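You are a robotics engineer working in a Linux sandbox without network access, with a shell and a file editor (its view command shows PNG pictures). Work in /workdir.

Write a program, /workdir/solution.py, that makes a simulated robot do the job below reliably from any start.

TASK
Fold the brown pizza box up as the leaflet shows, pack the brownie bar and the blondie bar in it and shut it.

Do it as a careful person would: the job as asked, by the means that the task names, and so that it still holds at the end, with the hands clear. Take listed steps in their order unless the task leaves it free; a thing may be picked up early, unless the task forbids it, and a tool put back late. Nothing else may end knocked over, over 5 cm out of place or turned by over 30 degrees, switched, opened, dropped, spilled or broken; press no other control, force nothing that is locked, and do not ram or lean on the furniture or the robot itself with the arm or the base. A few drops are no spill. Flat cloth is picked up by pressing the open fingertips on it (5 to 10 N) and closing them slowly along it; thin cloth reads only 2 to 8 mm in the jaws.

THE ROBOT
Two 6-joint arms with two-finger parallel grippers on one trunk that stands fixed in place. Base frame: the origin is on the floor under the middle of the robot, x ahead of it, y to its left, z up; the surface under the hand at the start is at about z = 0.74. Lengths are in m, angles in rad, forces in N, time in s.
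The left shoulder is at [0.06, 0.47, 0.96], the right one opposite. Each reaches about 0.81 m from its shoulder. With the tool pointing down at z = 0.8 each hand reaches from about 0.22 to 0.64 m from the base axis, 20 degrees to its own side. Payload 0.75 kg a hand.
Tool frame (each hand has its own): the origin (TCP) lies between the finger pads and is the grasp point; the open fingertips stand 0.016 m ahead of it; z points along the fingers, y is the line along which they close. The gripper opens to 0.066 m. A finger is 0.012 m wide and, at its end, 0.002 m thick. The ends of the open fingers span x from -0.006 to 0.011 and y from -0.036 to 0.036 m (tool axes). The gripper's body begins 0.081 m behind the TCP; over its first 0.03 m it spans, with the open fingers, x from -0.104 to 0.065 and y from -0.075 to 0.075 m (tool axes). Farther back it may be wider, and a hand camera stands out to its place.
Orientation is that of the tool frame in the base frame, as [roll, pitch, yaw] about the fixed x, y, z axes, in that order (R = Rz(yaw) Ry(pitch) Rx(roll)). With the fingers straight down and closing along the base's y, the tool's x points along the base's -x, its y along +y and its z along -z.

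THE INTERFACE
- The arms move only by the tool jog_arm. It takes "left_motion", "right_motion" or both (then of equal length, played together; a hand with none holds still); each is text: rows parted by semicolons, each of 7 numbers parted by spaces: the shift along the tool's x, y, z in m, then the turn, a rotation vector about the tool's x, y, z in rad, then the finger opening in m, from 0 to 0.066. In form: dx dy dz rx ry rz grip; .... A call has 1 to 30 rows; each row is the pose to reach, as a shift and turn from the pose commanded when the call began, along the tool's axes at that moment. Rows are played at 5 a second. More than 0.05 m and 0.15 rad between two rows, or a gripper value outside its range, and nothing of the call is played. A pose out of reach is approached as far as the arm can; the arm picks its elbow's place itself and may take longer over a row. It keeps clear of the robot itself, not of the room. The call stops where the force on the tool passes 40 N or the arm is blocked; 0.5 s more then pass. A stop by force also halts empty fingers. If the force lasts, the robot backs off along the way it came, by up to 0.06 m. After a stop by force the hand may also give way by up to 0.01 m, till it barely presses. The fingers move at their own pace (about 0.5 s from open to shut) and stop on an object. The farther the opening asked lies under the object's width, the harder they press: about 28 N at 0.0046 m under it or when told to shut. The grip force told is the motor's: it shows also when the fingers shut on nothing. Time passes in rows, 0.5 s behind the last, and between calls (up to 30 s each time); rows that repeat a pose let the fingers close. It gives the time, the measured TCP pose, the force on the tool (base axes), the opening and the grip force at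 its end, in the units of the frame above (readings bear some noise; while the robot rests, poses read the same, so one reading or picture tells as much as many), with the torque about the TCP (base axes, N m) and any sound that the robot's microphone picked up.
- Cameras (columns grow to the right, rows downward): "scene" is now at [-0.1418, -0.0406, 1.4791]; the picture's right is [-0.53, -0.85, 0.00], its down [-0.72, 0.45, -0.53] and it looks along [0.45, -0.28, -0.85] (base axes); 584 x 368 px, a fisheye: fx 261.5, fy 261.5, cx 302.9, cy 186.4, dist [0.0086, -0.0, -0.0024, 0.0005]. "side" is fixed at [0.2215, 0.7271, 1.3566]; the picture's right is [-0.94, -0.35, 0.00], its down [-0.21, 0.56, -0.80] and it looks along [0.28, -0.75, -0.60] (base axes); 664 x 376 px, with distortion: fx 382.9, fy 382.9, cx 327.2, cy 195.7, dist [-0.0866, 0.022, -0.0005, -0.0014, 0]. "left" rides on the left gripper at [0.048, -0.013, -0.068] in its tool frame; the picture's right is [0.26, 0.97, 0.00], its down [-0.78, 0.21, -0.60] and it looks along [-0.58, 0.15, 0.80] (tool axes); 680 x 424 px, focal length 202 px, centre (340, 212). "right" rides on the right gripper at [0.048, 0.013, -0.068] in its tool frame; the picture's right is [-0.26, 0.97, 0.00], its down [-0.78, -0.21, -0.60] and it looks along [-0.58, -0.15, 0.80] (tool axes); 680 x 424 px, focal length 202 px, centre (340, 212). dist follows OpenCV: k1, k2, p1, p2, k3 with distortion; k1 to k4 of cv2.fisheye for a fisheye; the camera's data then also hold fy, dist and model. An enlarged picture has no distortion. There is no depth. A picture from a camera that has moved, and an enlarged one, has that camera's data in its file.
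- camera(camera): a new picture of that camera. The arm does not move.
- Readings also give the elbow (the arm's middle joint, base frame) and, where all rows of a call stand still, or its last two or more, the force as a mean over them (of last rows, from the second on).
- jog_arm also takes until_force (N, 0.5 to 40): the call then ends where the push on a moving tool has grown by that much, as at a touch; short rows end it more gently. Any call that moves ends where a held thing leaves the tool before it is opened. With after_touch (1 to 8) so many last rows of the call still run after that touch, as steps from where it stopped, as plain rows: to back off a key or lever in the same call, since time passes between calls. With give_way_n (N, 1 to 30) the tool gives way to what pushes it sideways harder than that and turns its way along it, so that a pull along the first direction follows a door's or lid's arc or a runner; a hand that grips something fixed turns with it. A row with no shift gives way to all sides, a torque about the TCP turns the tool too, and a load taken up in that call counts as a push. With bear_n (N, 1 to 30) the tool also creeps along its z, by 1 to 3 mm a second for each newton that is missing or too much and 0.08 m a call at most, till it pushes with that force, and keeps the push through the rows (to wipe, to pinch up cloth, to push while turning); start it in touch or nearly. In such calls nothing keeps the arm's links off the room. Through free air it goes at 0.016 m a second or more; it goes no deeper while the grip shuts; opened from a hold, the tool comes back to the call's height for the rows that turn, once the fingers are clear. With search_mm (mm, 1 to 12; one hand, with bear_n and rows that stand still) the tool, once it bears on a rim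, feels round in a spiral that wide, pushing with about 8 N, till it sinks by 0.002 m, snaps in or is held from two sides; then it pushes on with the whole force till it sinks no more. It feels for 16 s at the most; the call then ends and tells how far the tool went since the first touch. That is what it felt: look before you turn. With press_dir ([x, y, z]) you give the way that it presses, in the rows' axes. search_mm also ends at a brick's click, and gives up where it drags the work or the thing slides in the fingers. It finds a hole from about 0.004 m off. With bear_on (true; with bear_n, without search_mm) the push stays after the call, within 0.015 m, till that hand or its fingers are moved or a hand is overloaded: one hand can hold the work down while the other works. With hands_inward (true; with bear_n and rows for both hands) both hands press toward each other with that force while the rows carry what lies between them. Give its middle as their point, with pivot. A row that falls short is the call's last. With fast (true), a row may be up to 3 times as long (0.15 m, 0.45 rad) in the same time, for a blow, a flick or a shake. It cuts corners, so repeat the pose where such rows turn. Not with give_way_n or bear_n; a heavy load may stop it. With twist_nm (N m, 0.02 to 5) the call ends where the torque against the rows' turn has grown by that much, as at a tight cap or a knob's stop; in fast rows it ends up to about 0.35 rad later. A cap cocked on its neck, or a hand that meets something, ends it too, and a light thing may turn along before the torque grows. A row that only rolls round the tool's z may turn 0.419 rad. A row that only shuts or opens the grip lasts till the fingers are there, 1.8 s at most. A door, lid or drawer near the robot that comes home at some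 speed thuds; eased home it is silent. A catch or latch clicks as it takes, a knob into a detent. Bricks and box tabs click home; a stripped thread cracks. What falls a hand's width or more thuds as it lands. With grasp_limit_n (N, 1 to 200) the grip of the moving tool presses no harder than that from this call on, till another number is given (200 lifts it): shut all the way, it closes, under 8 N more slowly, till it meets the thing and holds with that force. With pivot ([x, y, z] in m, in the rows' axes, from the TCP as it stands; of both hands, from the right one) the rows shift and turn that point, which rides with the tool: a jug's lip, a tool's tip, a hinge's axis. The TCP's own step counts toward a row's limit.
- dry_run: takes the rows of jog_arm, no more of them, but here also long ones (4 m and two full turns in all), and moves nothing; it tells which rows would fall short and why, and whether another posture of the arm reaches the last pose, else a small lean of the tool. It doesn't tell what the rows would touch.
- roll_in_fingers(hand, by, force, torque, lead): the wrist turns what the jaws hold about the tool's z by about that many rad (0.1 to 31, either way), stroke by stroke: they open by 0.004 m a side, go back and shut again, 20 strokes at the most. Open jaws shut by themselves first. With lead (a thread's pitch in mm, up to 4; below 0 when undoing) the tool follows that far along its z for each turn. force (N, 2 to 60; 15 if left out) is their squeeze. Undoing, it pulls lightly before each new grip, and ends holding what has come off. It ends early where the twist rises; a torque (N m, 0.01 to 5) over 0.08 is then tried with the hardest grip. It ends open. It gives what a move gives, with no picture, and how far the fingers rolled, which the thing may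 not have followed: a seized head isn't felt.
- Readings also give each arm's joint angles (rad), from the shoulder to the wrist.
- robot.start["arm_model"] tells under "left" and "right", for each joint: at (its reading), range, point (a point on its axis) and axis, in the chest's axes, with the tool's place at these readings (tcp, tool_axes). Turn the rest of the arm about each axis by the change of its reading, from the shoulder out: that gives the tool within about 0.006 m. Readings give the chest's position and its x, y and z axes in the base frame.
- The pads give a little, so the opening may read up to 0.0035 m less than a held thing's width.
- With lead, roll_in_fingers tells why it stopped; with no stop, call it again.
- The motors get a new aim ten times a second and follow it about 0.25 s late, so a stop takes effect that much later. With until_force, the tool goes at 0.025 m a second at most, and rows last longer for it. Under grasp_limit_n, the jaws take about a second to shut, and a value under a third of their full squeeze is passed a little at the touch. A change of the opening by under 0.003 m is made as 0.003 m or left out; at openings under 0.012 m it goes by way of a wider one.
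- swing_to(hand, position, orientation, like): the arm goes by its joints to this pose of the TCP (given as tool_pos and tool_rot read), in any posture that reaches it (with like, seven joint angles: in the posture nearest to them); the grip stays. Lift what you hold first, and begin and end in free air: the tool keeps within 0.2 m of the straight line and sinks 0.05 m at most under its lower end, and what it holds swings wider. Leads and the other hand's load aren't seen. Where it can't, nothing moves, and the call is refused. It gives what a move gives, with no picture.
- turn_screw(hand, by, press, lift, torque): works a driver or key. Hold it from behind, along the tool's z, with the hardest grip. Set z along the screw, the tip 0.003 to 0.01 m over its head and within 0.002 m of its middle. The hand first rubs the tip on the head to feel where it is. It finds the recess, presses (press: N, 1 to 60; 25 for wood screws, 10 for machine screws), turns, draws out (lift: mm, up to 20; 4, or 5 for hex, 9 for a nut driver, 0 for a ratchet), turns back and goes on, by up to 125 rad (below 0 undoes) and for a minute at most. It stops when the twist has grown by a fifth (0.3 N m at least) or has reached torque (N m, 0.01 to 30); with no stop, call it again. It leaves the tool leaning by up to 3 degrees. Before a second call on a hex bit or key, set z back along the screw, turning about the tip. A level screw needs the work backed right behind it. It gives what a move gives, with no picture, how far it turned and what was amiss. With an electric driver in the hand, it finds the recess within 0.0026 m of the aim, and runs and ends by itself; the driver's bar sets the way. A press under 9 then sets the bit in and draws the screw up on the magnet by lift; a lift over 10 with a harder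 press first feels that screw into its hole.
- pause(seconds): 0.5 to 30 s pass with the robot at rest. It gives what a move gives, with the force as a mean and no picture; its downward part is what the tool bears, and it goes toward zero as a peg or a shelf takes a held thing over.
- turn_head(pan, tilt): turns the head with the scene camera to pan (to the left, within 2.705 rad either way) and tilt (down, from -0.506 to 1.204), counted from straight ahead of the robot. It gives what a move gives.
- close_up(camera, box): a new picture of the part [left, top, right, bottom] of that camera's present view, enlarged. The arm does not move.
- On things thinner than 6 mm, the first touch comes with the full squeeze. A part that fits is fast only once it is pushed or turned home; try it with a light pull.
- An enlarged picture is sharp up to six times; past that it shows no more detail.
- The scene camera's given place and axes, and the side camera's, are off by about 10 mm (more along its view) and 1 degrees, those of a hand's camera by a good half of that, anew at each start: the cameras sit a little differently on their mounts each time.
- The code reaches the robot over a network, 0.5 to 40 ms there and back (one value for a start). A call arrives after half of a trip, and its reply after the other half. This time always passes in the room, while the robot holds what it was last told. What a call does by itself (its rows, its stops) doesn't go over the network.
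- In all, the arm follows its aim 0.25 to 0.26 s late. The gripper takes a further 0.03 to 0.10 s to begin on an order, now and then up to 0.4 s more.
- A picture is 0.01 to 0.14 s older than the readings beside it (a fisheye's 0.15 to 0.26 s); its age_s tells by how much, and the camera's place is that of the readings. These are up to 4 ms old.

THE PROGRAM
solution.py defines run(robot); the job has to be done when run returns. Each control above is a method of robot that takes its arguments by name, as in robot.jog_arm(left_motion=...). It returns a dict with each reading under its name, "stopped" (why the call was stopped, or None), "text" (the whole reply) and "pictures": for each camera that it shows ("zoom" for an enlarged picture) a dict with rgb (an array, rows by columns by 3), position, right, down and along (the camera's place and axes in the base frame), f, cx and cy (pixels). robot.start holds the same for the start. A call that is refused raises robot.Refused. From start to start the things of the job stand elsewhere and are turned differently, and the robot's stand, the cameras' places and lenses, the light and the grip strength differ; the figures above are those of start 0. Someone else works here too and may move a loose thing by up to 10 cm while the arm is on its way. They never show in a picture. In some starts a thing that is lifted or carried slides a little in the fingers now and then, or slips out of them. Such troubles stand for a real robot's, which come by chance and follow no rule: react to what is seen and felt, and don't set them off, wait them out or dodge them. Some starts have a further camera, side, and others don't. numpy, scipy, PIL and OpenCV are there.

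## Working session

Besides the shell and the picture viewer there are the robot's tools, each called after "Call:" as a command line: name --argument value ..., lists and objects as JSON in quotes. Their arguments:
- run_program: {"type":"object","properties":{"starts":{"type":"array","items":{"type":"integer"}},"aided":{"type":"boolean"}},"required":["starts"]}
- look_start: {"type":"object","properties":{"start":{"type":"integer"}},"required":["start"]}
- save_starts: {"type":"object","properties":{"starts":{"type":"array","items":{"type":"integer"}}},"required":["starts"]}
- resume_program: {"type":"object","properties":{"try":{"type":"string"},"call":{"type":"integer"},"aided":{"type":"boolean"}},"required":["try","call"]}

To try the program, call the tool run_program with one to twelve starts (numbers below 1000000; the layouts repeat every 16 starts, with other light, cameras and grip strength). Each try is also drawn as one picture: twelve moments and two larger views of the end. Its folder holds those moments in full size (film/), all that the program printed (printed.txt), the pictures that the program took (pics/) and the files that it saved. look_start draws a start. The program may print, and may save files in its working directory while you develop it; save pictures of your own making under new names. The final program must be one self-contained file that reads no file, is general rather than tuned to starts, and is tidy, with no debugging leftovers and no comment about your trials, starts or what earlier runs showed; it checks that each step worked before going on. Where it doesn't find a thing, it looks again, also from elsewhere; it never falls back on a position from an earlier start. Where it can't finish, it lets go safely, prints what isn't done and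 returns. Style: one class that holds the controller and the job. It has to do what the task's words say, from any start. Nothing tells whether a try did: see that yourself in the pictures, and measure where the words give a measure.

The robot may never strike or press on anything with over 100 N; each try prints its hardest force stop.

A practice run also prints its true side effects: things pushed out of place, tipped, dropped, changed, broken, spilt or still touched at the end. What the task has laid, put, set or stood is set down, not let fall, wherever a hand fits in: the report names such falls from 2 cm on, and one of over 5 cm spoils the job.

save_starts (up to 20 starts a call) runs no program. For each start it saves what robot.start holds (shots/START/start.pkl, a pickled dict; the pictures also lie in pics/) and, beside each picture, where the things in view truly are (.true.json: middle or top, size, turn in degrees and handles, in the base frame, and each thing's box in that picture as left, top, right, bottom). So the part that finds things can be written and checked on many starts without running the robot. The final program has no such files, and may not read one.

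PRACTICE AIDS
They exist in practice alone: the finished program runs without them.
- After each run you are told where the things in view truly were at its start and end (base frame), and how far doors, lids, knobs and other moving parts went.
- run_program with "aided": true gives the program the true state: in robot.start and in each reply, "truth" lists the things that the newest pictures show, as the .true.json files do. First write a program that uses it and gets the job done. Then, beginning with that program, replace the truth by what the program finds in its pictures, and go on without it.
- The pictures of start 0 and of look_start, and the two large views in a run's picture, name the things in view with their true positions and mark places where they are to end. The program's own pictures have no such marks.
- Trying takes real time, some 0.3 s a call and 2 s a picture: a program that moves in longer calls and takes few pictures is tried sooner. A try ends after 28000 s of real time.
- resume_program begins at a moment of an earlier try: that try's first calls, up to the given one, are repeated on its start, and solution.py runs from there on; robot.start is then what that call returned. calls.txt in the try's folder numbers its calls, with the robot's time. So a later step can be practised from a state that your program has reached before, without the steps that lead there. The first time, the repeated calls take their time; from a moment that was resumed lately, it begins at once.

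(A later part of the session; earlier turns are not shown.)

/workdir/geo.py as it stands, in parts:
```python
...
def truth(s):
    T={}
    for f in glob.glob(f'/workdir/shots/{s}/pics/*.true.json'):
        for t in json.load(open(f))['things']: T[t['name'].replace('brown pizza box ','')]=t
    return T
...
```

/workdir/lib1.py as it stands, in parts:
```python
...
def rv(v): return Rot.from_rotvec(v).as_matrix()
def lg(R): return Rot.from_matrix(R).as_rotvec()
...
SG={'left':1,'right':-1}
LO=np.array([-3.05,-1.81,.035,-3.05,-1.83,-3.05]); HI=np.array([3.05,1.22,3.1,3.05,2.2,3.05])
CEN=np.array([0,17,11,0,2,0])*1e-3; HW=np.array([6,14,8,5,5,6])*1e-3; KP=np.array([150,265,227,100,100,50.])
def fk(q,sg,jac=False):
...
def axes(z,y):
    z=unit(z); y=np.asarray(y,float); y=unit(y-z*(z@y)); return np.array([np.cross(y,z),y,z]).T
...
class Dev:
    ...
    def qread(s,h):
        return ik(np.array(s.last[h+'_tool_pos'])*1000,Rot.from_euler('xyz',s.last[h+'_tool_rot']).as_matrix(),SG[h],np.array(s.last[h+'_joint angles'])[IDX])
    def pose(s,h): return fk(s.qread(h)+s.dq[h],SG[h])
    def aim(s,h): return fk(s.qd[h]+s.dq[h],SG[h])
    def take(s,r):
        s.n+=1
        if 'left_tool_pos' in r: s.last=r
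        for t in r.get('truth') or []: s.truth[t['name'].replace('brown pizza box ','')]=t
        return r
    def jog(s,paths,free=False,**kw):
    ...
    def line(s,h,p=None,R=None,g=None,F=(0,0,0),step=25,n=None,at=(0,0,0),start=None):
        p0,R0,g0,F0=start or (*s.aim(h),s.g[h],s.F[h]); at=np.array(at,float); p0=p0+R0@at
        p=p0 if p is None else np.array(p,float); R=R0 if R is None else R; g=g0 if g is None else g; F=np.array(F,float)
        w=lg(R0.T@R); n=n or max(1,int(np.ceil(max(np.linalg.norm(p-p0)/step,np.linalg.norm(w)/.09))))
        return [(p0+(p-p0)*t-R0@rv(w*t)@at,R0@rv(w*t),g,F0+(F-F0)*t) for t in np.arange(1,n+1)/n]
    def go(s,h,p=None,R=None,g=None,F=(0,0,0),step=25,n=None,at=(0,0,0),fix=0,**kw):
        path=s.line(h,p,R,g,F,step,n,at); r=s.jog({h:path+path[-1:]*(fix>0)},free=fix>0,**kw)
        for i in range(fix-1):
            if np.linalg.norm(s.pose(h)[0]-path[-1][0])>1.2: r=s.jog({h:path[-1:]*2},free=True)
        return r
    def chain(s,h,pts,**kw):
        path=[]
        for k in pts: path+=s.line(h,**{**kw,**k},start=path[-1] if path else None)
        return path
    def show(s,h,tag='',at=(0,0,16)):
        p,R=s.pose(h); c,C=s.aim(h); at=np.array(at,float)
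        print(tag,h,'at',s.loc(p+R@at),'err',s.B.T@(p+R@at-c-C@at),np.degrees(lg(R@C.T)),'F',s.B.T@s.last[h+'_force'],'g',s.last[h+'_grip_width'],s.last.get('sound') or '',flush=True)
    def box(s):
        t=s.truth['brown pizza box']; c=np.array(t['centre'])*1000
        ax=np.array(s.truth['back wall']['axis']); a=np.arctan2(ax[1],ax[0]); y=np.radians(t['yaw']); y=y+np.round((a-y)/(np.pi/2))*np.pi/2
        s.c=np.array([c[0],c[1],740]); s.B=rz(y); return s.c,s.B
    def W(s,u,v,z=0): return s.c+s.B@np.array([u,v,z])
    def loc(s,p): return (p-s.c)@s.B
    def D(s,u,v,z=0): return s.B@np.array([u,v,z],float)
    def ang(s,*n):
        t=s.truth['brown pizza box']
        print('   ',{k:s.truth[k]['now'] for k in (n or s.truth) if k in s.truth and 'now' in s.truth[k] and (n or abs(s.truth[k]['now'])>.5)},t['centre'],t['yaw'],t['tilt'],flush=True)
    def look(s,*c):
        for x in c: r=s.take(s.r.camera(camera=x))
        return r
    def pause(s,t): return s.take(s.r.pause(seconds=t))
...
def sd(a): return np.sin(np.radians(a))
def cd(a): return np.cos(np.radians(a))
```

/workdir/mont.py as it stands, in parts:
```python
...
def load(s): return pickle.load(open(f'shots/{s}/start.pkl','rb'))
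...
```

```bash
cd /workdir && cat > t3.py <<'EOF'
from lib1 import *
np.set_printoptions(precision=2,suppress=True,linewidth=200)
L=pickle.load(open('runs/013_start8/log.pkl','rb'))
A=[];B=[]
for h,q,qc,F,dr,f,t in L:
    J=fk(q,SG[h],True); tau=-J.T@np.r_[f,t]; A.append((qc-q+CEN)*1000);B.append(tau)
    print(h[0],A[-1].round(0),tau,dr.round(0))
A=np.array(A);B=np.array(B)
for j in range(6):
    k=np.polyfit(A[:,j]/1000,B[:,j],1); print(j,k,np.std(B[:,j]-np.polyval(k,A[:,j]/1000)))
EOF
python3 t3.py
```

```text
l [ -3.  29.  -4. -13.  -3.   2.] [-1.01  0.15 -1.17 -0.08 -0.89 -0.02] [-1.  1. -1.  1. -1. -1.]
l [ 3. 10. 13. -1. -5.  5.] [-0.33  1.25  0.73 -0.1   0.1   0.01] [ 0.  1.  1. -1.  0.  1.]
l [  1.  18.  -2.   9.  -2. -15.] [-0.19  1.43 -0.45 -0.02 -0.63 -0.02] [ 1.  1. -0.  1. -1. -1.]
l [ 2. 62. 32. -1. 17. -7.] [ 0.89 13.27  7.22 -0.41  1.81  0.05] [ 1.  1. -0.  1. -1. -1.]
r [  3.  20.   2.  17.  -4. -16.] [-0.01 -0.8  -2.03 -0.16 -1.29 -0.08] [ 1.  1. -1. -1.  1. -1.]
r [-1. 18. 10. 14. -6. -6.] [-0.23  0.33 -0.55 -0.13 -0.61 -0.05] [-1.  1. -0. -1. -1. -1.]
r [ 4. 14.  9.  4. -3. -5.] [ 0.75  0.51  0.53  0.29  0.25 -0.01] [ 1.  1.  1.  1. -1. -1.]
r [-1. 16.  5.  0. -3.  3.] [-0.11  0.79  0.85 -0.05  0.32 -0.02] [ 0.  1.  1. -0. -1.  1.]
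r [-20.  11.  -4.   0. -15. -11.] [-1.4  -0.17 -2.82 -0.54 -2.23  0.05] [-1.  1. -1.  1.  1. -1.]
r [-19. -21.  16. -14. -22.   9.] [-1.56  0.22  1.41 -0.59  0.93  0.  ] [ 1. -1.  1.  0. -1.  1.]
r [ -7. -20.   6.   0.  -6.  -0.] [-0.24 -1.06  0.22 -0.14  0.65  0.01] [ 1. -1.  1.  1.  1.  0.]
r [ -7. -18.   0.   2.  -9.  -5.] [-0.38 -1.3  -0.34 -0.14  0.3   0.02] [ 1. -1. -0.  1.  1. -0.]
r [ -8. -18.  -4.   3.  -2.  -4.] [-0.76 -1.91 -0.97 -0.3  -0.   -0.03] [ 0. -1. -1.  1.  1. -1.]
r [ -7. -18.  -4.   3.   0.  -4.] [-0.56 -1.53 -0.63 -0.25  0.13 -0.04] [-1. -1. -1.  1.  1. -1.]
r [ -7. -13.  -9.   2.   6.  -5.] [-0.33 -0.81  0.27 -0.15  0.57 -0.05] [-1. -1. -1.  1.  1. -1.]
r [ -7. -14. -11.   3.   6.  -5.] [-0.61 -1.18 -0.37 -0.23  0.22 -0.03] [-1. -1. -1.  1.  1. -1.]
r [  0. -15.  13.   2.  -9.   4.] [-0.41 -0.14  1.54  0.01  1.31  0.07] [ 1. -1.  1. -0. -1.  1.]
r [  4. -15.  12.  -9.  -8.   5.] [-0.03 -0.27  1.52  0.15  1.17  0.01] [ 1. -1.  1. -1. -1.  1.]
r [ -8.  10.   5.  -6. -10.   2.] [ 0.71  0.73 -0.27  0.15 -0.52 -0.  ] [-1.  1.  0. -1. -1.  1.]
r [ -6. -10.   8.  -5.  -3.   2.] [-0.43 -0.22  1.6   0.08  1.18 -0.02] [-1. -1.  1. -1. -1. -1.]
r [-5. 18.  0.  1. -2.  0.] [-0.28  3.17  1.5   0.05 -0.05  0.02] [-1.  1.  1. -1. -1.  1.]
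r [-20.  18. -14.  -5.  -3. -10.] [-0.99  0.66 -2.1  -0.53 -1.59  0.05] [-1.  1. -1.  1.  1. -1.]
r [-18. -13.   5. -18.  -6.   3.] [-1.67 -0.02  1.27 -0.4   1.01 -0.02] [ 1. -1.  1. -1. -1.  1.]
r [-19. -16.  -0.  -3.   2. -15.] [-1.1  -1.35  0.58 -0.4   0.98 -0.14] [ 1. -1.  1.  1.  1. -1.]
r [ -2. -13.  -5.  -8.  -1.  -1.] [ 0.16 -1.51 -0.34 -0.11  0.32 -0.06] [ 1. -1.  0.  1.  1. -1.]
r [ -6. -11. -12.  -1.  -2.  -3.] [-0.02 -1.75 -0.93 -0.16 -0.02 -0.02] [-0. -1. -1.  1.  1. -1.]
r [ -5.  -9. -17.   1.   6.  -8.] [-0.09 -0.79 -0.16 -0.09  0.14 -0.03] [-1. -1. -1.  1.  1. -1.]
r [ -2. -11. -13.  -4.   3.  -6.] [-0.33 -1.31 -0.7  -0.16 -0.01  0.  ] [-1. -1. -1.  1.  1. -1.]
r [ -3. -11. -14.  -0.   7. -12.] [-0.4  -1.56 -0.78 -0.27  0.05 -0.05] [-1. -1. -1.  1.  1. -1.]
r [  2. -15.   8.  -2.  -1.  -3.] [-1.06 -0.23  1.43 -0.09  1.22  0.02] [ 1. -1.  1. -1.  1.  1.]
r [ 0. 12. -7.  4. -2. -6.] [ 0.26 -0.72 -2.06  0.08 -1.35 -0.03] [-1.  1. -1.  1.  1. -1.]
r [-4. 17. -7. -1.  4. -0.] [-0.17  0.64  0.49 -0.03  0.08  0.03] [-1.  1. -0. -1. -1. -1.]
r [ 1. 11. -5. -2. -9.  0.] [ 0.17 -0.09 -1.45  0.09 -1.05  0.07] [-0.  1. -1.  1.  1.  1.]
r [ 5. 15.  3. -1.  2. -8.] [ 0.5   1.43  0.89  0.1   0.12 -0.07] [ 1.  1.  1. -1. -1. -1.]
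r [-21.  15. -14.   0.  -2.  -4.] [-1.4   1.09 -2.24 -0.53 -2.34  0.07] [-1.  1. -1.  0.  1. -1.]
r [-37. -22.   7. -23. -21.   5.] [-2.94 -0.25 -0.25 -1.06 -0.27  0.04] [ 1. -1.  1. -0. -1.  1.]
r [-37. -22.  -5. -20.   4.  -2.] [-2.96 -1.74 -0.56 -1.06  0.3  -0.01] [ 1. -1.  1. -0.  1.  0.]
r [-39. -21. -10. -19.   3.  -7.] [-3.3  -2.37 -1.96 -1.31 -0.56 -0.09] [ 1. -1. -0.  0.  1. -0.]
r [-42. -22. -14. -17.   3.  -4.] [-3.26 -2.04 -1.46 -1.31 -0.34 -0.14] [ 0. -1. -1.  0.  1. -1.]
r [-47. -23. -10. -13.  -1.  -6.] [-3.19 -2.57 -1.93 -1.08 -0.45 -0.03] [-1. -1. -1.  1.  1. -1.]
r [-49. -22. -13. -12.   7.  -5.] [-3.35 -2.12 -1.03 -1.17  0.03 -0.07] [-1. -1. -1.  1.  1. -1.]
r [-49. -21. -11. -12.   4.  -8.] [-2.78 -2.26 -1.57 -1.16 -0.31 -0.16] [-1. -1. -1.  1.  1. -1.]
r [-49. -20. -13. -11.  10. -10.] [-3.06 -2.33 -1.35 -1.2  -0.09 -0.13] [-1. -1. -1.  1.  1. -1.]
r [-47. -18. -11. -15.   7. -10.] [-3.19 -2.26 -1.29 -1.15 -0.07 -0.09] [-1. -1. -1.  1.  1. -1.]
r [-46. -15. -15. -15.  14. -11.] [-3.36 -1.71 -0.87 -1.21  0.02 -0.1 ] [-1. -1. -1.  1.  1. -1.]
r [-43. -13.  -8. -15.   3.  -6.] [-2.83 -1.54 -1.32 -1.09 -0.41 -0.12] [-1. -1. -1.  1.  1. -1.]
r [  1. -12.  -1.   2.  12.   3.] [-0.46 -0.25  1.52 -0.    1.24  0.07] [ 1. -1.  1. -1. -1.  1.]
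0 [68.02 -0.05] 0.40836762329869164
1 [99.76  0.07] 1.462836722135123
2 [120.81   0.04] 1.047259442391999
3 [38.35 -0.22] 0.3347331437994968
4 [24.58  0.01] 0.8454582424680182
5 [ 4.95 -0.01] 0.05113145006742663
```

```bash
cd /workdir
sed -i 's/KP=np.array(\[150,265,227,100,100,50.\])/KP=np.array([75,250,240,70,90,30.])/' lib1.py
cat > solution.py <<'EOF'
import sys; sys.path.insert(0,'/workdir')
from lib1 import *
def run(robot):
    d=Dev(robot); d.box()
    d.take(robot.turn_head(pan=0,tilt=.9))
    Rl=axes(d.D(0.2,-.5,-.87),d.D(1,0,0)); T=(1.5,0,16)
    d.go('left',d.W(60,-10,40),Rl,at=T,fix=2,g=0)
    d.go('left',d.W(60,-10,6),Rl,at=T,step=8)
    d.go('left',d.W(60,-10,6),Rl,at=T,F=(0,0,-20),n=3); d.show('left'); d.look('left'); d.ang(); d.box()
    at=(1.5,33,16); v=-15
    def st(tag):
        p,R=d.pose('right'); print(tag,d.loc(p+R@at),d.B.T@d.last['right_force'],d.truth['left side']['now'],d.truth['brown pizza box']['tilt'],d.last['clock'])
    t,F,A=5,11,32
    R=axes(d.D(sd(t),0,-cd(t)),-d.D(cd(t),0,sd(t)))
    d.go('right',d.W(-155,v,60),R,at=at); d.go('right',d.W(-150,v,12),R,at=at,fix=2)
    d.go('right',d.W(-150,v,0),R,at=at,step=5)
    d.go('right',d.W(-138,v,0),R,at=at,step=3); st('edge')
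    d.go('right',d.W(-143,v,0),R,at=at,F=d.D(F,0,-2),n=5); d.look('right'); st('push')
    d.jog({'right':d.chain('right',[dict(p=d.W(-91-52*cd(a),v,1.5+52*sd(a)),F=d.D(cd(a),0,-sd(a))*F) for a in range(4,A+1,4)],at=at)}); st('up')
    d.go('right',d.W(-155,v,25),R,at=at); st('off')
    t=30; R=axes(d.D(sd(t),0,-cd(t)),-d.D(cd(t),0,sd(t)))
    d.go('right',d.W(-155,v,4),R,at=at); st('low')
    d.go('right',d.W(-125,v,4),R,at=at,step=8); st('in')
    a0=10
    for A,hold in((50,0),(50,10),(90,0),(90,0),(90,15),(115,0),(130,0),(160,0)):
        d.jog({'right':d.chain('right',[dict(p=d.W(-91-35*cd(a)-2*sd(a),v,2+35*sd(a))) for a in np.linspace(a0,A,8)],at=at)}); st(A)
        if hold: d.pause(hold); st('held')
        a0=A-45
        d.jog({'right':d.chain('right',[dict(p=d.W(-91-35*cd(a)-2*sd(a),v,2+35*sd(a))) for a in np.linspace(A,a0,4)],at=at)}); st('  rel')
        if A in(90,130): d.pause(20); st('  wait')
    d.look('scene')
EOF
python3 mock.py 8
```

```text
[] time 19.900000000000002Traceback (most recent call last):
  File "/workdir/mock.py", line 31, in <module>
    with contextlib.redirect_stdout(f): runpy.run_path('/workdir/solution.py')['run'](m)
                                        ~~~~~~~~~~~~~~~~~~~~~~~~~~~~~~~~~~~~~~~~~~~~~^^^
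  File "/workdir/solution.py", line 20, in run
    d.go('right',d.W(-155,v,25),R,at=at); st('off')
    ~~~~^^^^^^^^^^^^^^^^^^^^^^^^^^^^^^^^
  File "/workdir/lib1.py", line 97, in go
    path=s.line(h,p,R,g,F,step,n,at); r=s.jog({h:path+path[-1:]*(fix>0)},free=fix>0,**kw)
                                        ~~~~~^^^^^^^^^^^^^^^^^^^^^^^^^^^^^^^^^^^^^^^^^^^^
  File "/workdir/lib1.py", line 81, in jog
    r=s.take(s.r.jog_arm(**a,**kw))
             ~~~~~~~~~~~^^^^^^^^^^
  File "/workdir/mock.py", line 17, in jog_arm
    assert np.linalg.norm(x[:3]-pr[:3])<.05 and np.linalg.norm(lg(rv(pr[3:6]).T@rv(x[3:6])))<.15,'row too long'
           ^^^^^^^^^^^^^^^^^^^^^^^^^^^^^^^^^^^^^^^^^^^^^^^^^^^^^^^^^^^^^^^^^^^^^^^^^^^^^^^^^^^^^
AssertionError: row too long
```

Call:
run_program --starts '[8]' --aided true

```text
start 8: the program crashed; ended at 21 s after 15 calls; force stops 0; side effects: bake box is still touched; picture: runs/014_start8/film.png
truly, at the start (base frame, m): brown pizza box middle [0.431, 0.024, 0.741], turned 6.0 degrees; brownie bar middle [0.35, -0.322, 0.75], turned 3.0 degrees; brown pizza box inside top [0.431, 0.025, 0.742], turned 6.0 degrees; blondie bar middle [0.568, -0.339, 0.75], turned 27.0 degrees; brown pizza box left side middle [0.314, 0.012, 0.741], turned to 0.0 degrees (shut 90.0, open 0.0); brown pizza box left back ear middle [0.303, 0.132, 0.741], turned to 0.0 degrees (shut 90.0, open 0.0); brown pizza box inner wall middle [0.448, -0.153, 0.741], turned to -0.0 degrees (shut 90.0, open 0.0); brown pizza box left front ear middle [0.327, -0.109, 0.741], turned to -0.0 degrees (shut 90.0, open 0.0); brown pizza box back wall middle [0.419, 0.144, 0.741], turned to -0.0 degrees (shut 90.0, open 0.0); brown pizza box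 wall top middle [0.445, -0.125, 0.741], turned to -0.0 degrees (shut 90.0, open 0.0); brown pizza box front wall middle [0.443, -0.096, 0.741], turned to -0.0 degrees (shut 90.0, open 0.0); brown pizza box left lid wing middle [0.3, 0.254, 0.741], turned to 0.0 degrees (shut 90.0, open 0.0); brown pizza box right front ear middle [0.559, -0.086, 0.741], turned to -0.0 degrees (shut 90.0, open 0.0); brown pizza box lid middle [0.408, 0.26, 0.741], turned to 0.0 degrees (shut 90.0, open 0.0); brown pizza box right side middle [0.548, 0.035, 0.741], turned to 0.0 degrees (shut 90.0, open 0.0); brown pizza box right back ear middle [0.536, 0.154, 0.741], turned to 0.0 degrees (shut 90.0, open 0.0)
truly, at the end (base frame, m): brown pizza box middle [0.432, 0.023, 0.741], turned 6.0 degrees; brownie bar middle [0.35, -0.322, 0.75], turned 3.0 degrees; brown pizza box inside top [0.432, 0.024, 0.742], turned 6.0 degrees; blondie bar middle [0.568, -0.339, 0.75], turned 27.0 degrees; brown pizza box right side middle [0.548, 0.034, 0.741], turned to 0.1 degrees (shut 90.0, open 0.0); brown pizza box left side middle [0.315, 0.012, 0.741], turned to 0.2 degrees (shut 90.0, open 0.0); brown pizza box left front ear middle [0.327, -0.109, 0.741], turned to -0.0 degrees (shut 90.0, open 0.0); brown pizza box front wall middle [0.443, -0.097, 0.741], turned to 0.0 degrees (shut 90.0, open 0.0); brown pizza box right front ear middle [0.56, -0.087, 0.741], turned to 0.0 degrees (shut 90.0, open 0.0); brown pizza box back wall middle [0.42, 0.143, 0.741], turned to 0.1 degrees (shut 90.0, open 0.0); brown pizza box right back ear middle [0.536, 0.154, 0.741], turned to 0.1 degrees (shut 90.0, open 0.0); brown pizza box wall top middle [0.446, -0.126, 0.741], turned to -0.0 degrees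 (shut 90.0, open 0.0); brown pizza box left back ear middle [0.304, 0.131, 0.741], turned to 0.0 degrees (shut 90.0, open 0.0); brown pizza box inner wall middle [0.449, -0.153, 0.741], turned to -0.0 degrees (shut 90.0, open 0.0); brown pizza box lid middle [0.409, 0.259, 0.741], turned to -0.1 degrees (shut 90.0, open 0.0); brown pizza box right lid wing middle [0.516, 0.274, 0.741], turned to 0.0 degrees (shut 90.0, open 0.0)
truly, parts that move: brown pizza box left side turns from 90 (shut) to 0 (open) degrees: 0 at the start, 0 to 0.2 on the way, 0.2 at the end; brown pizza box left back ear turns from 90 (shut) to 0 (open) degrees: 0 at the start, 0 to 0 on the way, 0 at the end; brown pizza box inner wall turns from 90 (shut) to 0 (open) degrees: -0 at the start, -0 to -0 on the way, -0 at the end; brown pizza box left front ear turns from 90 (shut) to 0 (open) degrees: -0 at the start, -0 to -0 on the way, -0 at the end; brown pizza box back wall turns from 90 (shut) to 0 (open) degrees: -0 at the start, -0 to 0.1 on the way, 0.1 at the end; brown pizza box wall top turns from 90 (shut) to 0 (open) degrees: -0 at the start, -0 to -0 on the way, -0 at the end; brown pizza box front wall turns from 90 (shut) to 0 (open) degrees: -0 at the start, -0 to -0 on the way, 0 at the end; brown pizza box left lid wing turns from 90 (shut) to 0 (open) degrees: 0 at the start, 0 to 0 on the way, 0 at the end
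 left at [ 60.1 -13.1   8.3] err [ 0.1 -1.8  1.5] [-0.3 -0.2 -0.3] F [-1.4  4.4 22.2] g 0.0 
    {} [0.432, 0.023, 0.741] 6.0 0
edge [-143.8  -14.2   -0.4] [-7.3 -6.9  3.1] 0.0 0 17.8
push [-143.2  -14.    -0.6] [-4.5  7.2 -0.9] -0.0 0 19.3
up [-107.9  -32.5   28. ] [-2.1 -1.6 -2. ] 0.2 0 21.4
Traceback (most recent call last):
  File "solution.py", line 20, in run
    d.go('right',d.W(-155,v,25),R,at=at); st('off')
    ~~~~^^^^^^^^^^^^^^^^^^^^^^^^^^^^^^^^
  File "/workdir/lib1.py", line 97, in go
    path=s.line(h,p,R,g,F,step,n,at); r=s.jog({h:path+path[-1:]*(fix>0)},free=fix>0,**kw)
                                        ~~~~~^^^^^^^^^^^^^^^^^^^^^^^^^^^^^^^^^^^^^^^^^^^^
  File "/workdir/lib1.py", line 81, in jog
    r=s.take(s.r.jog_arm(**a,**kw))
             ~~~~~~~~~~~^^^^^^^^^^
Refused: row 1 steps farther than a row can; nothing moved
```

```bash
cd /workdir && python3 - <<'EOF'
import re
s=open('lib1.py').read()
s=s.replace("""        w=lg(R0.T@R); n=n or max(1,int(np.ceil(max(np.linalg.norm(p-p0)/step,np.linalg.norm(w)/.09))))""","""        w=lg(R0.T@R); n=n or max(1,int(np.ceil(max(np.linalg.norm(p-p0)/step,np.linalg.norm(w)/.09,np.linalg.norm(F-F0)/4))))""")
s=s.replace("""    def chain(s""","""    def anchor(s,h): s.qd[h]=s.qread(h)
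    def chain(s""")
open('lib1.py','w').write(s)
EOF
cat > solution.py <<'EOF'
import sys; sys.path.insert(0,'/workdir')
from lib1 import *
def run(robot):
    d=Dev(robot); d.box()
    d.take(robot.turn_head(pan=0,tilt=.9))
    Rl=axes(d.D(0.2,-.5,-.87),d.D(1,0,0)); T=(1.5,0,16)
    d.go('left',d.W(60,-10,40),Rl,at=T,fix=2,g=0)
    d.go('left',d.W(60,-10,6),Rl,at=T,step=8)
    d.go('left',d.W(60,-10,6),Rl,at=T,F=(0,0,-27),n=3); d.show('left'); d.look('left','right'); d.ang(); d.box()
    v=-15
    def st(tag):
        p,R=d.pose('right'); print(tag,d.loc(p+R@at),d.B.T@d.last['right_force'],d.truth['left side']['now'],end=' | ')
    first=True
    for t,roll,yaw in((5,0,0),(-3,0,0),(0,20,10),(0,20,-10),(15,20,0)):
      for F in(7,11,15):
        R=rv(d.D(0,0,1)*np.radians(yaw))@rv(d.D(1,0,0)*np.radians(roll))@axes(d.D(sd(t),0,-cd(t)),-d.D(cd(t),0,sd(t)))
        at=np.array((1.5,33,16.))
        if roll: at[0]=6.2 if R[2,0]<0 else -3.3
        if first: d.go('right',d.W(-155,v,60),R,at=at); d.look('right'); first=False
        d.box(); d.go('right',d.W(-150,v,12),R,at=at,fix=1)
        d.jog({'right':d.chain('right',[dict(p=d.W(-150,v,0),step=5),dict(p=d.W(-138,v,0),step=3)],at=at)}); print('\n',t,roll,yaw,F,end=' ')
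        d.anchor('right'); p,R=d.aim('right'); p0=p+R@at; print(d.loc(p0),d.truth['left side']['now'],end=' ')
        d.jog({'right':d.chain('right',[dict(p=p0,F=d.D(F,0,-2),n=4)]+[dict(p=p0+d.D(52-52*cd(a),0,52*sd(a)),F=d.D(cd(a),0,-sd(a))*F+[0,0,a/8]) for a in(1,2,4,6,9,12,15)],at=at)}); st('up')
        print(d.loc(np.array(d.truth['brown pizza box']['centre'])*1000)[:2],end='')
        d.jog({'right':d.chain('right',[dict(p=d.W(-152,v,15)),dict(p=d.W(-152,v,30)),dict(p=d.W(-125,v,30)),dict(p=d.W(-125,v,0),step=10),dict(p=d.W(-125,v,0),F=(0,0,-6),n=2),dict(p=d.W(-125,v,12))],at=at)})
EOF
python3 mock.py 8
```

```text
[] time 147.5
```

Call:
run_program --starts '[8]' --aided true

```text
start 8: the program ran to its end; ended at 149 s after 69 calls; force stops 0; side effects: bake box is still touched; picture: runs/015_start8/film.png
truly, at the start (base frame, m): brown pizza box middle [0.431, 0.024, 0.741], turned 6.0 degrees; brownie bar middle [0.35, -0.322, 0.75], turned 3.0 degrees; brown pizza box inside top [0.431, 0.025, 0.742], turned 6.0 degrees; blondie bar middle [0.568, -0.339, 0.75], turned 27.0 degrees; brown pizza box left side middle [0.314, 0.012, 0.741], turned to 0.0 degrees (shut 90.0, open 0.0); brown pizza box left back ear middle [0.303, 0.132, 0.741], turned to 0.0 degrees (shut 90.0, open 0.0); brown pizza box inner wall middle [0.448, -0.153, 0.741], turned to -0.0 degrees (shut 90.0, open 0.0); brown pizza box left front ear middle [0.327, -0.109, 0.741], turned to -0.0 degrees (shut 90.0, open 0.0); brown pizza box back wall middle [0.419, 0.144, 0.741], turned to -0.0 degrees (shut 90.0, open 0.0); brown pizza box wall top middle [0.445, -0.125, 0.741], turned to -0.0 degrees (shut 90.0, open 0.0); brown pizza box front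 wall middle [0.443, -0.096, 0.741], turned to -0.0 degrees (shut 90.0, open 0.0); brown pizza box left lid wing middle [0.3, 0.254, 0.741], turned to 0.0 degrees (shut 90.0, open 0.0); brown pizza box right front ear middle [0.559, -0.086, 0.741], turned to -0.0 degrees (shut 90.0, open 0.0); brown pizza box lid middle [0.408, 0.26, 0.741], turned to 0.0 degrees (shut 90.0, open 0.0); brown pizza box right side middle [0.548, 0.035, 0.741], turned to 0.0 degrees (shut 90.0, open 0.0); brown pizza box right back ear middle [0.536, 0.154, 0.741], turned to 0.0 degrees (shut 90.0, open 0.0)
truly, at the end (base frame, m): brown pizza box middle [0.435, 0.025, 0.741], turned 6.0 degrees; brownie bar middle [0.35, -0.322, 0.75], turned 3.0 degrees; brown pizza box inside top [0.435, 0.026, 0.742], turned 6.0 degrees; blondie bar middle [0.568, -0.339, 0.75], turned 27.0 degrees; brown pizza box left side middle [0.319, 0.012, 0.741], turned to 0.0 degrees (shut 90.0, open 0.0); brown pizza box right side middle [0.552, 0.038, 0.741], turned to 0.2 degrees (shut 90.0, open 0.0); brown pizza box left front ear middle [0.333, -0.109, 0.741], turned to 0.1 degrees (shut 90.0, open 0.0); brown pizza box front wall middle [0.449, -0.095, 0.741], turned to 0.2 degrees (shut 90.0, open 0.0); brown pizza box right front ear middle [0.565, -0.083, 0.741], turned to 0.0 degrees (shut 90.0, open 0.0); brown pizza box back wall middle [0.422, 0.145, 0.741], turned to 0.1 degrees (shut 90.0, open 0.0); brown pizza box right back ear middle [0.538, 0.157, 0.741], turned to 0.1 degrees (shut 90.0, open 0.0); brown pizza box left back ear middle [0.306, 0.131, 0.741], turned to 0.1 degrees (shut 90.0, open 0.0); brown pizza box wall top middle [0.452, -0.123, 0.741], turned to -0.0 degrees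 (shut 90.0, open 0.0); brown pizza box inner wall middle [0.455, -0.151, 0.741], turned to -0.0 degrees (shut 90.0, open 0.0); brown pizza box lid middle [0.409, 0.261, 0.741], turned to -0.1 degrees (shut 90.0, open 0.0); brown pizza box right lid wing middle [0.516, 0.277, 0.741], turned to 0.0 degrees (shut 90.0, open 0.0)
truly, parts that move: brown pizza box left side turns from 90 (shut) to 0 (open) degrees: 0 at the start, 0 to 12.8 on the way, 0 at the end; brown pizza box left back ear turns from 90 (shut) to 0 (open) degrees: 0 at the start, 0 to 0.1 on the way, 0.1 at the end; brown pizza box inner wall turns from 90 (shut) to 0 (open) degrees: -0 at the start, -0 to -0 on the way, -0 at the end; brown pizza box left front ear turns from 90 (shut) to 0 (open) degrees: -0 at the start, -0 to 0.1 on the way, 0.1 at the end; brown pizza box back wall turns from 90 (shut) to 0 (open) degrees: -0 at the start, -0 to 0.1 on the way, 0.1 at the end; brown pizza box wall top turns from 90 (shut) to 0 (open) degrees: -0 at the start, -0 to -0 on the way, -0 at the end; brown pizza box front wall turns from 90 (shut) to 0 (open) degrees: -0 at the start, -0 to 0.3 on the way, 0.2 at the end; brown pizza box left lid wing turns from 90 (shut) to 0 (open) degrees: 0 at the start, 0 to 0 on the way, -0 at the end
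 left at [ 58.  -15.4   8.2] err [-2.  -4.1  1.5] [-0.5  0.1 -0.3] F [ 3.4 -1.3 24.8] g 0.0 
    {} [0.431, 0.023, 0.741] 6.0 0

 5 0 0 7 [-143.   -13.4   -0.4] 0.0 up [-119.1  -24.3   15.4] [-0.2  0.9 -2.8] 0.0 | [0. 0.]
 5 0 0 11 [-142.6  -15.5   -0.5] 0.0 up [-141.3  -15.6    9.2] [-10.9   1.   -3. ] 11.2 | [ 1.  -0.1]
 5 0 0 15 [-143.6  -15.8   -0.4] 0.0 up [-139.4  -17.1   10.7] [-12.5   3.9  -3.3] 12.8 | [2.1 0.8]
 -3 0 0 7 [-143.4  -12.1    4.9] 0.0 up [-117.5  -26.9   20.6] [ 0.4 -0.3 -2.6] 0.0 | [0. 0.]
 -3 0 0 11 [-140.   -13.2    4.1] 0.0 up [-101.1  -33.9   19.7] [-0.4  0.8 -1.7] 0.0 | [0. 0.]
 -3 0 0 15 [-143.9  -12.9    5. ] 0.1 up [-93.9 -40.9  19.3] [-0.5  0.6 -1.4] 0.1 | [0. 0.]
 0 20 10 7 [-144.1  -13.9    2. ] 0.1 up [-118.6  -26.6   18.6] [-1.5  0.1 -2.9] 0.0 | [0. 0.]
 0 20 10 11 [-141.7  -12.9    2.2] -0.0 up [-99.7 -32.1  19.9] [ 0.9  0.9 -3.1] 0.0 | [0. 0.]
 0 20 10 15 [-142.4  -11.     2.4] -0.0 up [-93.2 -33.5  18.8] [ 0.4  1.5 -2.8] 0.0 | [0. 0.]
 0 20 -10 7 [-143.3  -12.1    2.1] 0.0 up [-119.8  -20.9   20.4] [-0.3 -0.8 -2.8] 0.0 | [-1.   0.1]
 0 20 -10 11 [-142.7  -10.6    2.5] 0.0 up [-107.4  -25.5   19.5] [ 0.   0.1 -3.5] 0.0 | [0. 0.]
 0 20 -10 15 [-141.7  -12.2    2.5] 0.0 up [-90.9 -34.6  21.4] [ 0.8  1.  -2.4] 0.0 | [0. 0.]
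 15 20 0 7 [-144.2  -12.9    0.9] 0.0 up [-120.9  -24.5   17.6] [-0.4  0.6 -2.2] 0.0 | [0. 0.]
 15 20 0 11 [-142.9  -15.2    1. ] 0.0 up [-106.2  -33.7   21.6] [-0.3  0.3 -2.6] 0.0 | [0. 0.]
 15 20 0 15 [-144.1  -13.6    1. ] 0.0 up [-93.7 -39.3  20.2] [ 0.9  0.8 -2.7] 0.0 | [2.1 0.8]
```

```bash
cd /workdir && cat > solution.py <<'EOF'
import sys; sys.path.insert(0,'/workdir')
from lib1 import *
def run(robot):
    d=Dev(robot); d.box()
    d.take(robot.turn_head(pan=0,tilt=.9))
    Rl=axes(d.D(0.2,-.5,-.87),d.D(1,0,0)); T=(1.5,0,16)
    d.go('left',d.W(60,-10,40),Rl,at=T,fix=2,g=0)
    d.go('left',d.W(60,-10,6),Rl,at=T,step=8)
    d.go('left',d.W(60,-10,6),Rl,at=T,F=(0,0,-27),n=3); d.look('left','right'); d.box()
    v=-15
    def st():
        p,R=d.pose('right'); x=d.loc(p+R@at)-d.loc(p0); print('(%.1f %.1f %.1f: %.1f)'%(*x,52*sd(d.truth['left side']['now'])),end=' ')
    first=True
    for t,roll,yaw,F in((6,0,0,12),(6,20,10,12),(6,20,-10,12),(6,20,0,12),(15,0,0,12),(6,0,15,12),(6,0,0,8),(25,0,0,12),(6,-15,0,12),(6,0,0,18)):
        R=rv(d.D(0,0,1)*np.radians(yaw))@rv(d.D(1,0,0)*np.radians(roll))@axes(d.D(sd(t),0,-cd(t)),-d.D(cd(t),0,sd(t)))
        at=np.array((1.5,33,16.))
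        if roll: at[0]=6.2 if R[2,0]<0 else -3.3
        if first: d.go('right',d.W(-155,v,60),R,at=at); d.look('right'); first=False
        d.box(); d.go('right',d.W(-150,v,12),R,at=at,fix=1)
        d.jog({'right':d.chain('right',[dict(p=d.W(-150,v,0),step=5),dict(p=d.W(-138,v,0),step=3)],at=at)}); print('\n',t,roll,yaw,F,end=' ')
        d.anchor('right'); p,R=d.aim('right'); p0=p+R@at; print(d.loc(p0),d.truth['left side']['now'],end=' ')
        d.go('right',p0,F=d.D(F,0,-2),n=4,at=at); st()
        for a in(1,2,4,6,9,13):
            d.go('right',p0+d.D(52-52*cd(a),0,52*sd(a)),F=d.D(cd(a),0,-sd(a))*F+[0,0,a/8],at=at); st()
        d.jog({'right':d.chain('right',[dict(p=d.W(-152,v,15)),dict(p=d.W(-152,v,30)),dict(p=d.W(-125,v,30)),dict(p=d.W(-125,v,0),step=10),dict(p=d.W(-125,v,0),F=(0,0,-6),n=2),dict(p=d.W(-125,v,12))],at=at)})
EOF
python3 mock.py 8
```

```text
[] time 134.30000000000004
```

Call:
run_program --starts '[8]' --aided true

```text
start 8: the program ran to its end; ended at 137 s after 109 calls; force stops 0; side effects: bake box is still touched; picture: runs/016_start8/film.png
truly, at the start (base frame, m): brown pizza box middle [0.431, 0.024, 0.741], turned 6.0 degrees; brownie bar middle [0.35, -0.322, 0.75], turned 3.0 degrees; brown pizza box inside top [0.431, 0.025, 0.742], turned 6.0 degrees; blondie bar middle [0.568, -0.339, 0.75], turned 27.0 degrees; brown pizza box left side middle [0.314, 0.012, 0.741], turned to 0.0 degrees (shut 90.0, open 0.0); brown pizza box left back ear middle [0.303, 0.132, 0.741], turned to 0.0 degrees (shut 90.0, open 0.0); brown pizza box inner wall middle [0.448, -0.153, 0.741], turned to -0.0 degrees (shut 90.0, open 0.0); brown pizza box left front ear middle [0.327, -0.109, 0.741], turned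 to -0.0 degrees (shut 90.0, open 0.0); brown pizza box back wall middle [0.419, 0.144, 0.741], turned to -0.0 degrees (shut 90.0, open 0.0); brown pizza box wall top middle [0.445, -0.125, 0.741], turned to -0.0 degrees (shut 90.0, open 0.0); brown pizza box front wall middle [0.443, -0.096, 0.741], turned to -0.0 degrees (shut 90.0, open 0.0); brown pizza box left lid wing middle [0.3, 0.254, 0.741], turned to 0.0 degrees (shut 90.0, open 0.0); brown pizza box right front ear middle [0.559, -0.086, 0.741], turned to -0.0 degrees (shut 90.0, open 0.0); brown pizza box lid middle [0.408, 0.26, 0.741], turned to 0.0 degrees (shut 90.0, open 0.0); brown pizza box right side middle [0.548, 0.035, 0.741], turned to 0.0 degrees (shut 90.0, open 0.0); brown pizza box right back ear middle [0.536, 0.154, 0.741], turned to 0.0 degrees (shut 90.0, open 0.0)
truly, at the end (base frame, m): brown pizza box middle [0.441, 0.025, 0.741], turned 7.0 degrees; brownie bar middle [0.35, -0.322, 0.75], turned 3.0 degrees; brown pizza box inside top [0.441, 0.026, 0.742], turned 7.0 degrees; blondie bar middle [0.568, -0.339, 0.75], turned 27.0 degrees; brown pizza box left side middle [0.325, 0.011, 0.741], turned to 0.0 degrees (shut 90.0, open 0.0); brown pizza box right side middle [0.557, 0.039, 0.741], turned to 0.4 degrees (shut 90.0, open 0.0); brown pizza box left front ear middle [0.34, -0.11, 0.741], turned to 0.3 degrees (shut 90.0, open 0.0); brown pizza box front wall middle [0.456, -0.095, 0.741], turned to 0.5 degrees (shut 90.0, open 0.0); brown pizza box right front ear middle [0.572, -0.082, 0.741], turned to 0.4 degrees (shut 90.0, open 0.0); brown pizza box back wall middle [0.427, 0.144, 0.741], turned to 0.1 degrees (shut 90.0, open 0.0); brown pizza box right back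 ear middle [0.542, 0.158, 0.741], turned to 0.5 degrees (shut 90.0, open 0.0); brown pizza box left back ear middle [0.311, 0.13, 0.741], turned to 0.3 degrees (shut 90.0, open 0.0); brown pizza box wall top middle [0.459, -0.123, 0.741], turned to -0.1 degrees (shut 90.0, open 0.0); brown pizza box inner wall middle [0.462, -0.151, 0.742], turned to -0.0 degrees (shut 90.0, open 0.0); brown pizza box lid middle [0.412, 0.261, 0.741], turned to -0.1 degrees (shut 90.0, open 0.0); brown pizza box right lid wing middle [0.52, 0.277, 0.741], turned to 0.0 degrees (shut 90.0, open 0.0)
truly, parts that move: brown pizza box left side turns from 90 (shut) to 0 (open) degrees: 0 at the start, 0 to 12.1 on the way, 0 at the end; brown pizza box left back ear turns from 90 (shut) to 0 (open) degrees: 0 at the start, 0 to 0.3 on the way, 0.3 at the end; brown pizza box inner wall turns from 90 (shut) to 0 (open) degrees: -0 at the start, -0 to -0 on the way, -0 at the end; brown pizza box left front ear turns from 90 (shut) to 0 (open) degrees: -0 at the start, -0 to 0.3 on the way, 0.3 at the end; brown pizza box back wall turns from 90 (shut) to 0 (open) degrees: -0 at the start, -0 to 0.1 on the way, 0.1 at the end; brown pizza box wall top turns from 90 (shut) to 0 (open) degrees: -0 at the start, -0.1 to -0 on the way, -0.1 at the end; brown pizza box front wall turns from 90 (shut) to 0 (open) degrees: -0 at the start, -0 to 0.5 on the way, 0.5 at the end; brown pizza box left lid wing turns from 90 (shut) to 0 (open) degrees: 0 at the start, 0 to 0 on the way, -0 at the end

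 6 0 0 12 [-144.6  -12.8   -0.3] 0.0 (2.2 -0.7 -0.4: 0.0) (2.3 -0.7 -0.3: 0.1) (2.3 -0.7 -0.1: 0.2) (2.3 -0.9 2.7: 3.0) (2.7 -0.9 3.9: 4.3) (2.6 -0.7 6.3: 6.3) (3.2 -0.8 9.1: 9.4) 
 6 20 10 12 [-145.6  -12.4    0.6] 0.0 (1.9 0.0 -0.3: -0.0) (2.1 0.0 -0.2: 0.0) (2.2 -0.0 0.0: 0.4) (2.0 0.1 1.5: 1.6) (2.2 -0.0 3.3: 3.6) (2.9 0.1 5.8: 6.1) (3.2 -0.1 10.2: 10.4) 
 6 20 -10 12 [-146.   -10.9    0.6] 0.0 (3.3 1.5 0.6: -0.0) (22.3 -7.6 2.2: 0.0) (41.5 -17.8 6.3: 0.0) (41.7 -18.0 8.9: 0.0) (42.4 -17.2 11.6: 0.0) (42.5 -16.9 14.4: 0.0) (42.3 -16.9 16.4: 0.0) 
 6 20 0 12 [-144.4  -13.5    0.6] 0.0 (1.4 -1.1 -0.3: 0.0) (1.5 -2.2 -0.2: 0.0) (4.8 -1.4 2.3: -0.0) (42.3 -19.3 10.1: 0.0) (41.6 -19.6 12.6: 0.0) (41.3 -19.9 13.6: 0.0) (41.2 -19.9 16.2: 0.0) 
 15 0 0 12 [-144.3  -12.7   -0. ] 0.0 (1.1 0.0 -0.3: 0.0) (1.1 -0.3 0.6: 0.4) (2.0 0.6 1.1: 0.4) (1.8 0.7 2.4: 1.5) (1.9 0.7 2.7: 1.8) (2.3 0.5 5.0: 4.0) (2.7 0.6 9.0: 7.8) 
 6 0 15 12 [-145.3  -12.7   -0.4] 0.0 (0.4 0.6 -0.3: 0.0) (0.5 0.5 -0.2: 0.1) (0.8 0.4 0.5: 0.8) (1.0 0.5 0.8: 1.2) (1.3 1.1 2.6: 2.8) (1.8 1.2 5.4: 5.6) (2.3 1.2 10.4: 10.5) 
 6 0 0 8 [-143.6  -14.7    0.2] 0.0 (0.4 -2.7 -0.4: 0.0) (0.5 -2.4 -0.4: 0.0) (0.4 -2.7 -0.1: 0.0) (27.6 -15.9 7.6: 0.0) (28.4 -15.4 8.3: 0.0) (28.6 -15.3 11.0: 0.0) (29.0 -14.8 15.2: 0.0) 
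 25 0 0 12 [-143.7  -12.2    0.2] 0.0 (0.8 -1.8 0.0: 0.0) (0.9 -1.6 0.0: 0.0) (2.0 -1.6 1.8: -0.0) (40.5 -23.4 8.0: 0.0) (40.7 -23.3 10.1: 0.0) (41.2 -22.6 13.6: 0.0) (41.1 -22.3 16.6: 0.0) 
 6 -15 0 12 [-143.6  -11.8   -0.9] 0.0 (0.7 0.8 -0.0: 0.0) (0.8 1.4 -0.0: 0.0) (0.7 1.0 1.2: 0.0) (26.2 -7.8 10.2: 0.0) (26.4 -7.7 10.2: 0.0) (26.3 -7.7 10.1: 0.0) (26.1 -9.8 11.2: 0.0) 
 6 0 0 18 [-143.4  -14.    -0.5] 0.0 (5.8 -2.5 -0.1: -0.0) (6.1 -2.4 0.0: 0.1) (6.1 -2.6 0.3: 0.4) (6.9 -2.3 3.7: 3.6) (7.4 -2.0 5.1: 5.3) (7.6 -1.7 7.5: 7.9) (8.4 -1.7 10.4: 10.9)
```

```bash
cd /workdir
cat > solution.py <<'EOF'
import sys; sys.path.insert(0,'/workdir')
from lib1 import *
def run(robot):
    d=Dev(robot); d.box()
    d.take(robot.turn_head(pan=0,tilt=.9))
    Rl=axes(d.D(0.2,-.5,-.87),d.D(1,0,0)); T=(1.5,0,16)
    d.go('left',d.W(60,-10,40),Rl,at=T,fix=2,g=0)
    d.go('left',d.W(60,-10,6),Rl,at=T,step=8)
    d.go('left',d.W(60,-10,6),Rl,at=T,F=(0,0,-27),n=3); d.look('left','right'); d.box()
    v=-15
    def st(tag):
        p,R=d.pose('right'); print(tag,d.loc(p+R@at),d.truth['left side']['now'],d.truth['brown pizza box']['tilt'],d.last['clock'])
    t,roll,yaw,F=6,20,10,13
    R=rv(d.D(0,0,1)*np.radians(yaw))@rv(d.D(1,0,0)*np.radians(roll))@axes(d.D(sd(t),0,-cd(t)),-d.D(cd(t),0,sd(t)))
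    at=np.array((6.2 if R[2,0]<0 else -3.3,33,16.))
    d.go('right',d.W(-155,v,60),R,at=at); d.look('right')
    for k in range(3):
        d.box(); d.go('right',d.W(-150,v,12),R,at=at,fix=1)
        d.jog({'right':d.chain('right',[dict(p=d.W(-150,v,0),step=5),dict(p=d.W(-138,v,0),step=3)],at=at)})
        d.anchor('right'); p,R=d.aim('right'); p0=p+R@at
        d.jog({'right':d.chain('right',[dict(p=p0,F=d.D(F,0,-2),n=4)]+[dict(p=p0+d.D(52-52*cd(a),0,52*sd(a)),F=d.D(cd(a),0,-sd(a))*F+[0,0,min(3,a/8)]) for a in(1,2,4,6,9,13,17,21,25,30,35)],at=at)}); st('up')
        d.go('right',d.W(-155,v,28),R,at=at); st('off')
        if d.truth['left side']['now']>5: break
    t=30; at=(1.5,34,16); R=rv(d.D(1,0,0)*np.radians(10))@axes(d.D(sd(t),0,-cd(t)),-d.D(cd(t),0,sd(t)))
    d.go('right',d.W(-155,v,4),R,at=at); st('low')
    d.go('right',d.W(-125,v,4),R,at=at,step=8); st('in')
    a0=10
    for A,hold in((50,0),(50,10),(90,0),(90,0),(90,15),(115,0),(130,0),(160,0)):
        d.jog({'right':d.chain('right',[dict(p=d.W(-91-35*cd(a)-2*sd(a),v,2+35*sd(a))) for a in np.linspace(a0,A,8)],at=at)}); st(A)
        if hold: d.pause(hold); st('held')
        a0=max(5,A-55)
        d.jog({'right':d.chain('right',[dict(p=d.W(-91-35*cd(a)-2*sd(a),v,2+35*sd(a))) for a in np.linspace(A,a0,4)],at=at)}); st('  rel')
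        if A in(90,130): d.pause(20); st('  wait')
    d.look('scene')
EOF
python3 mock.py 8
```

```text
[] time 170.70000000000002
```

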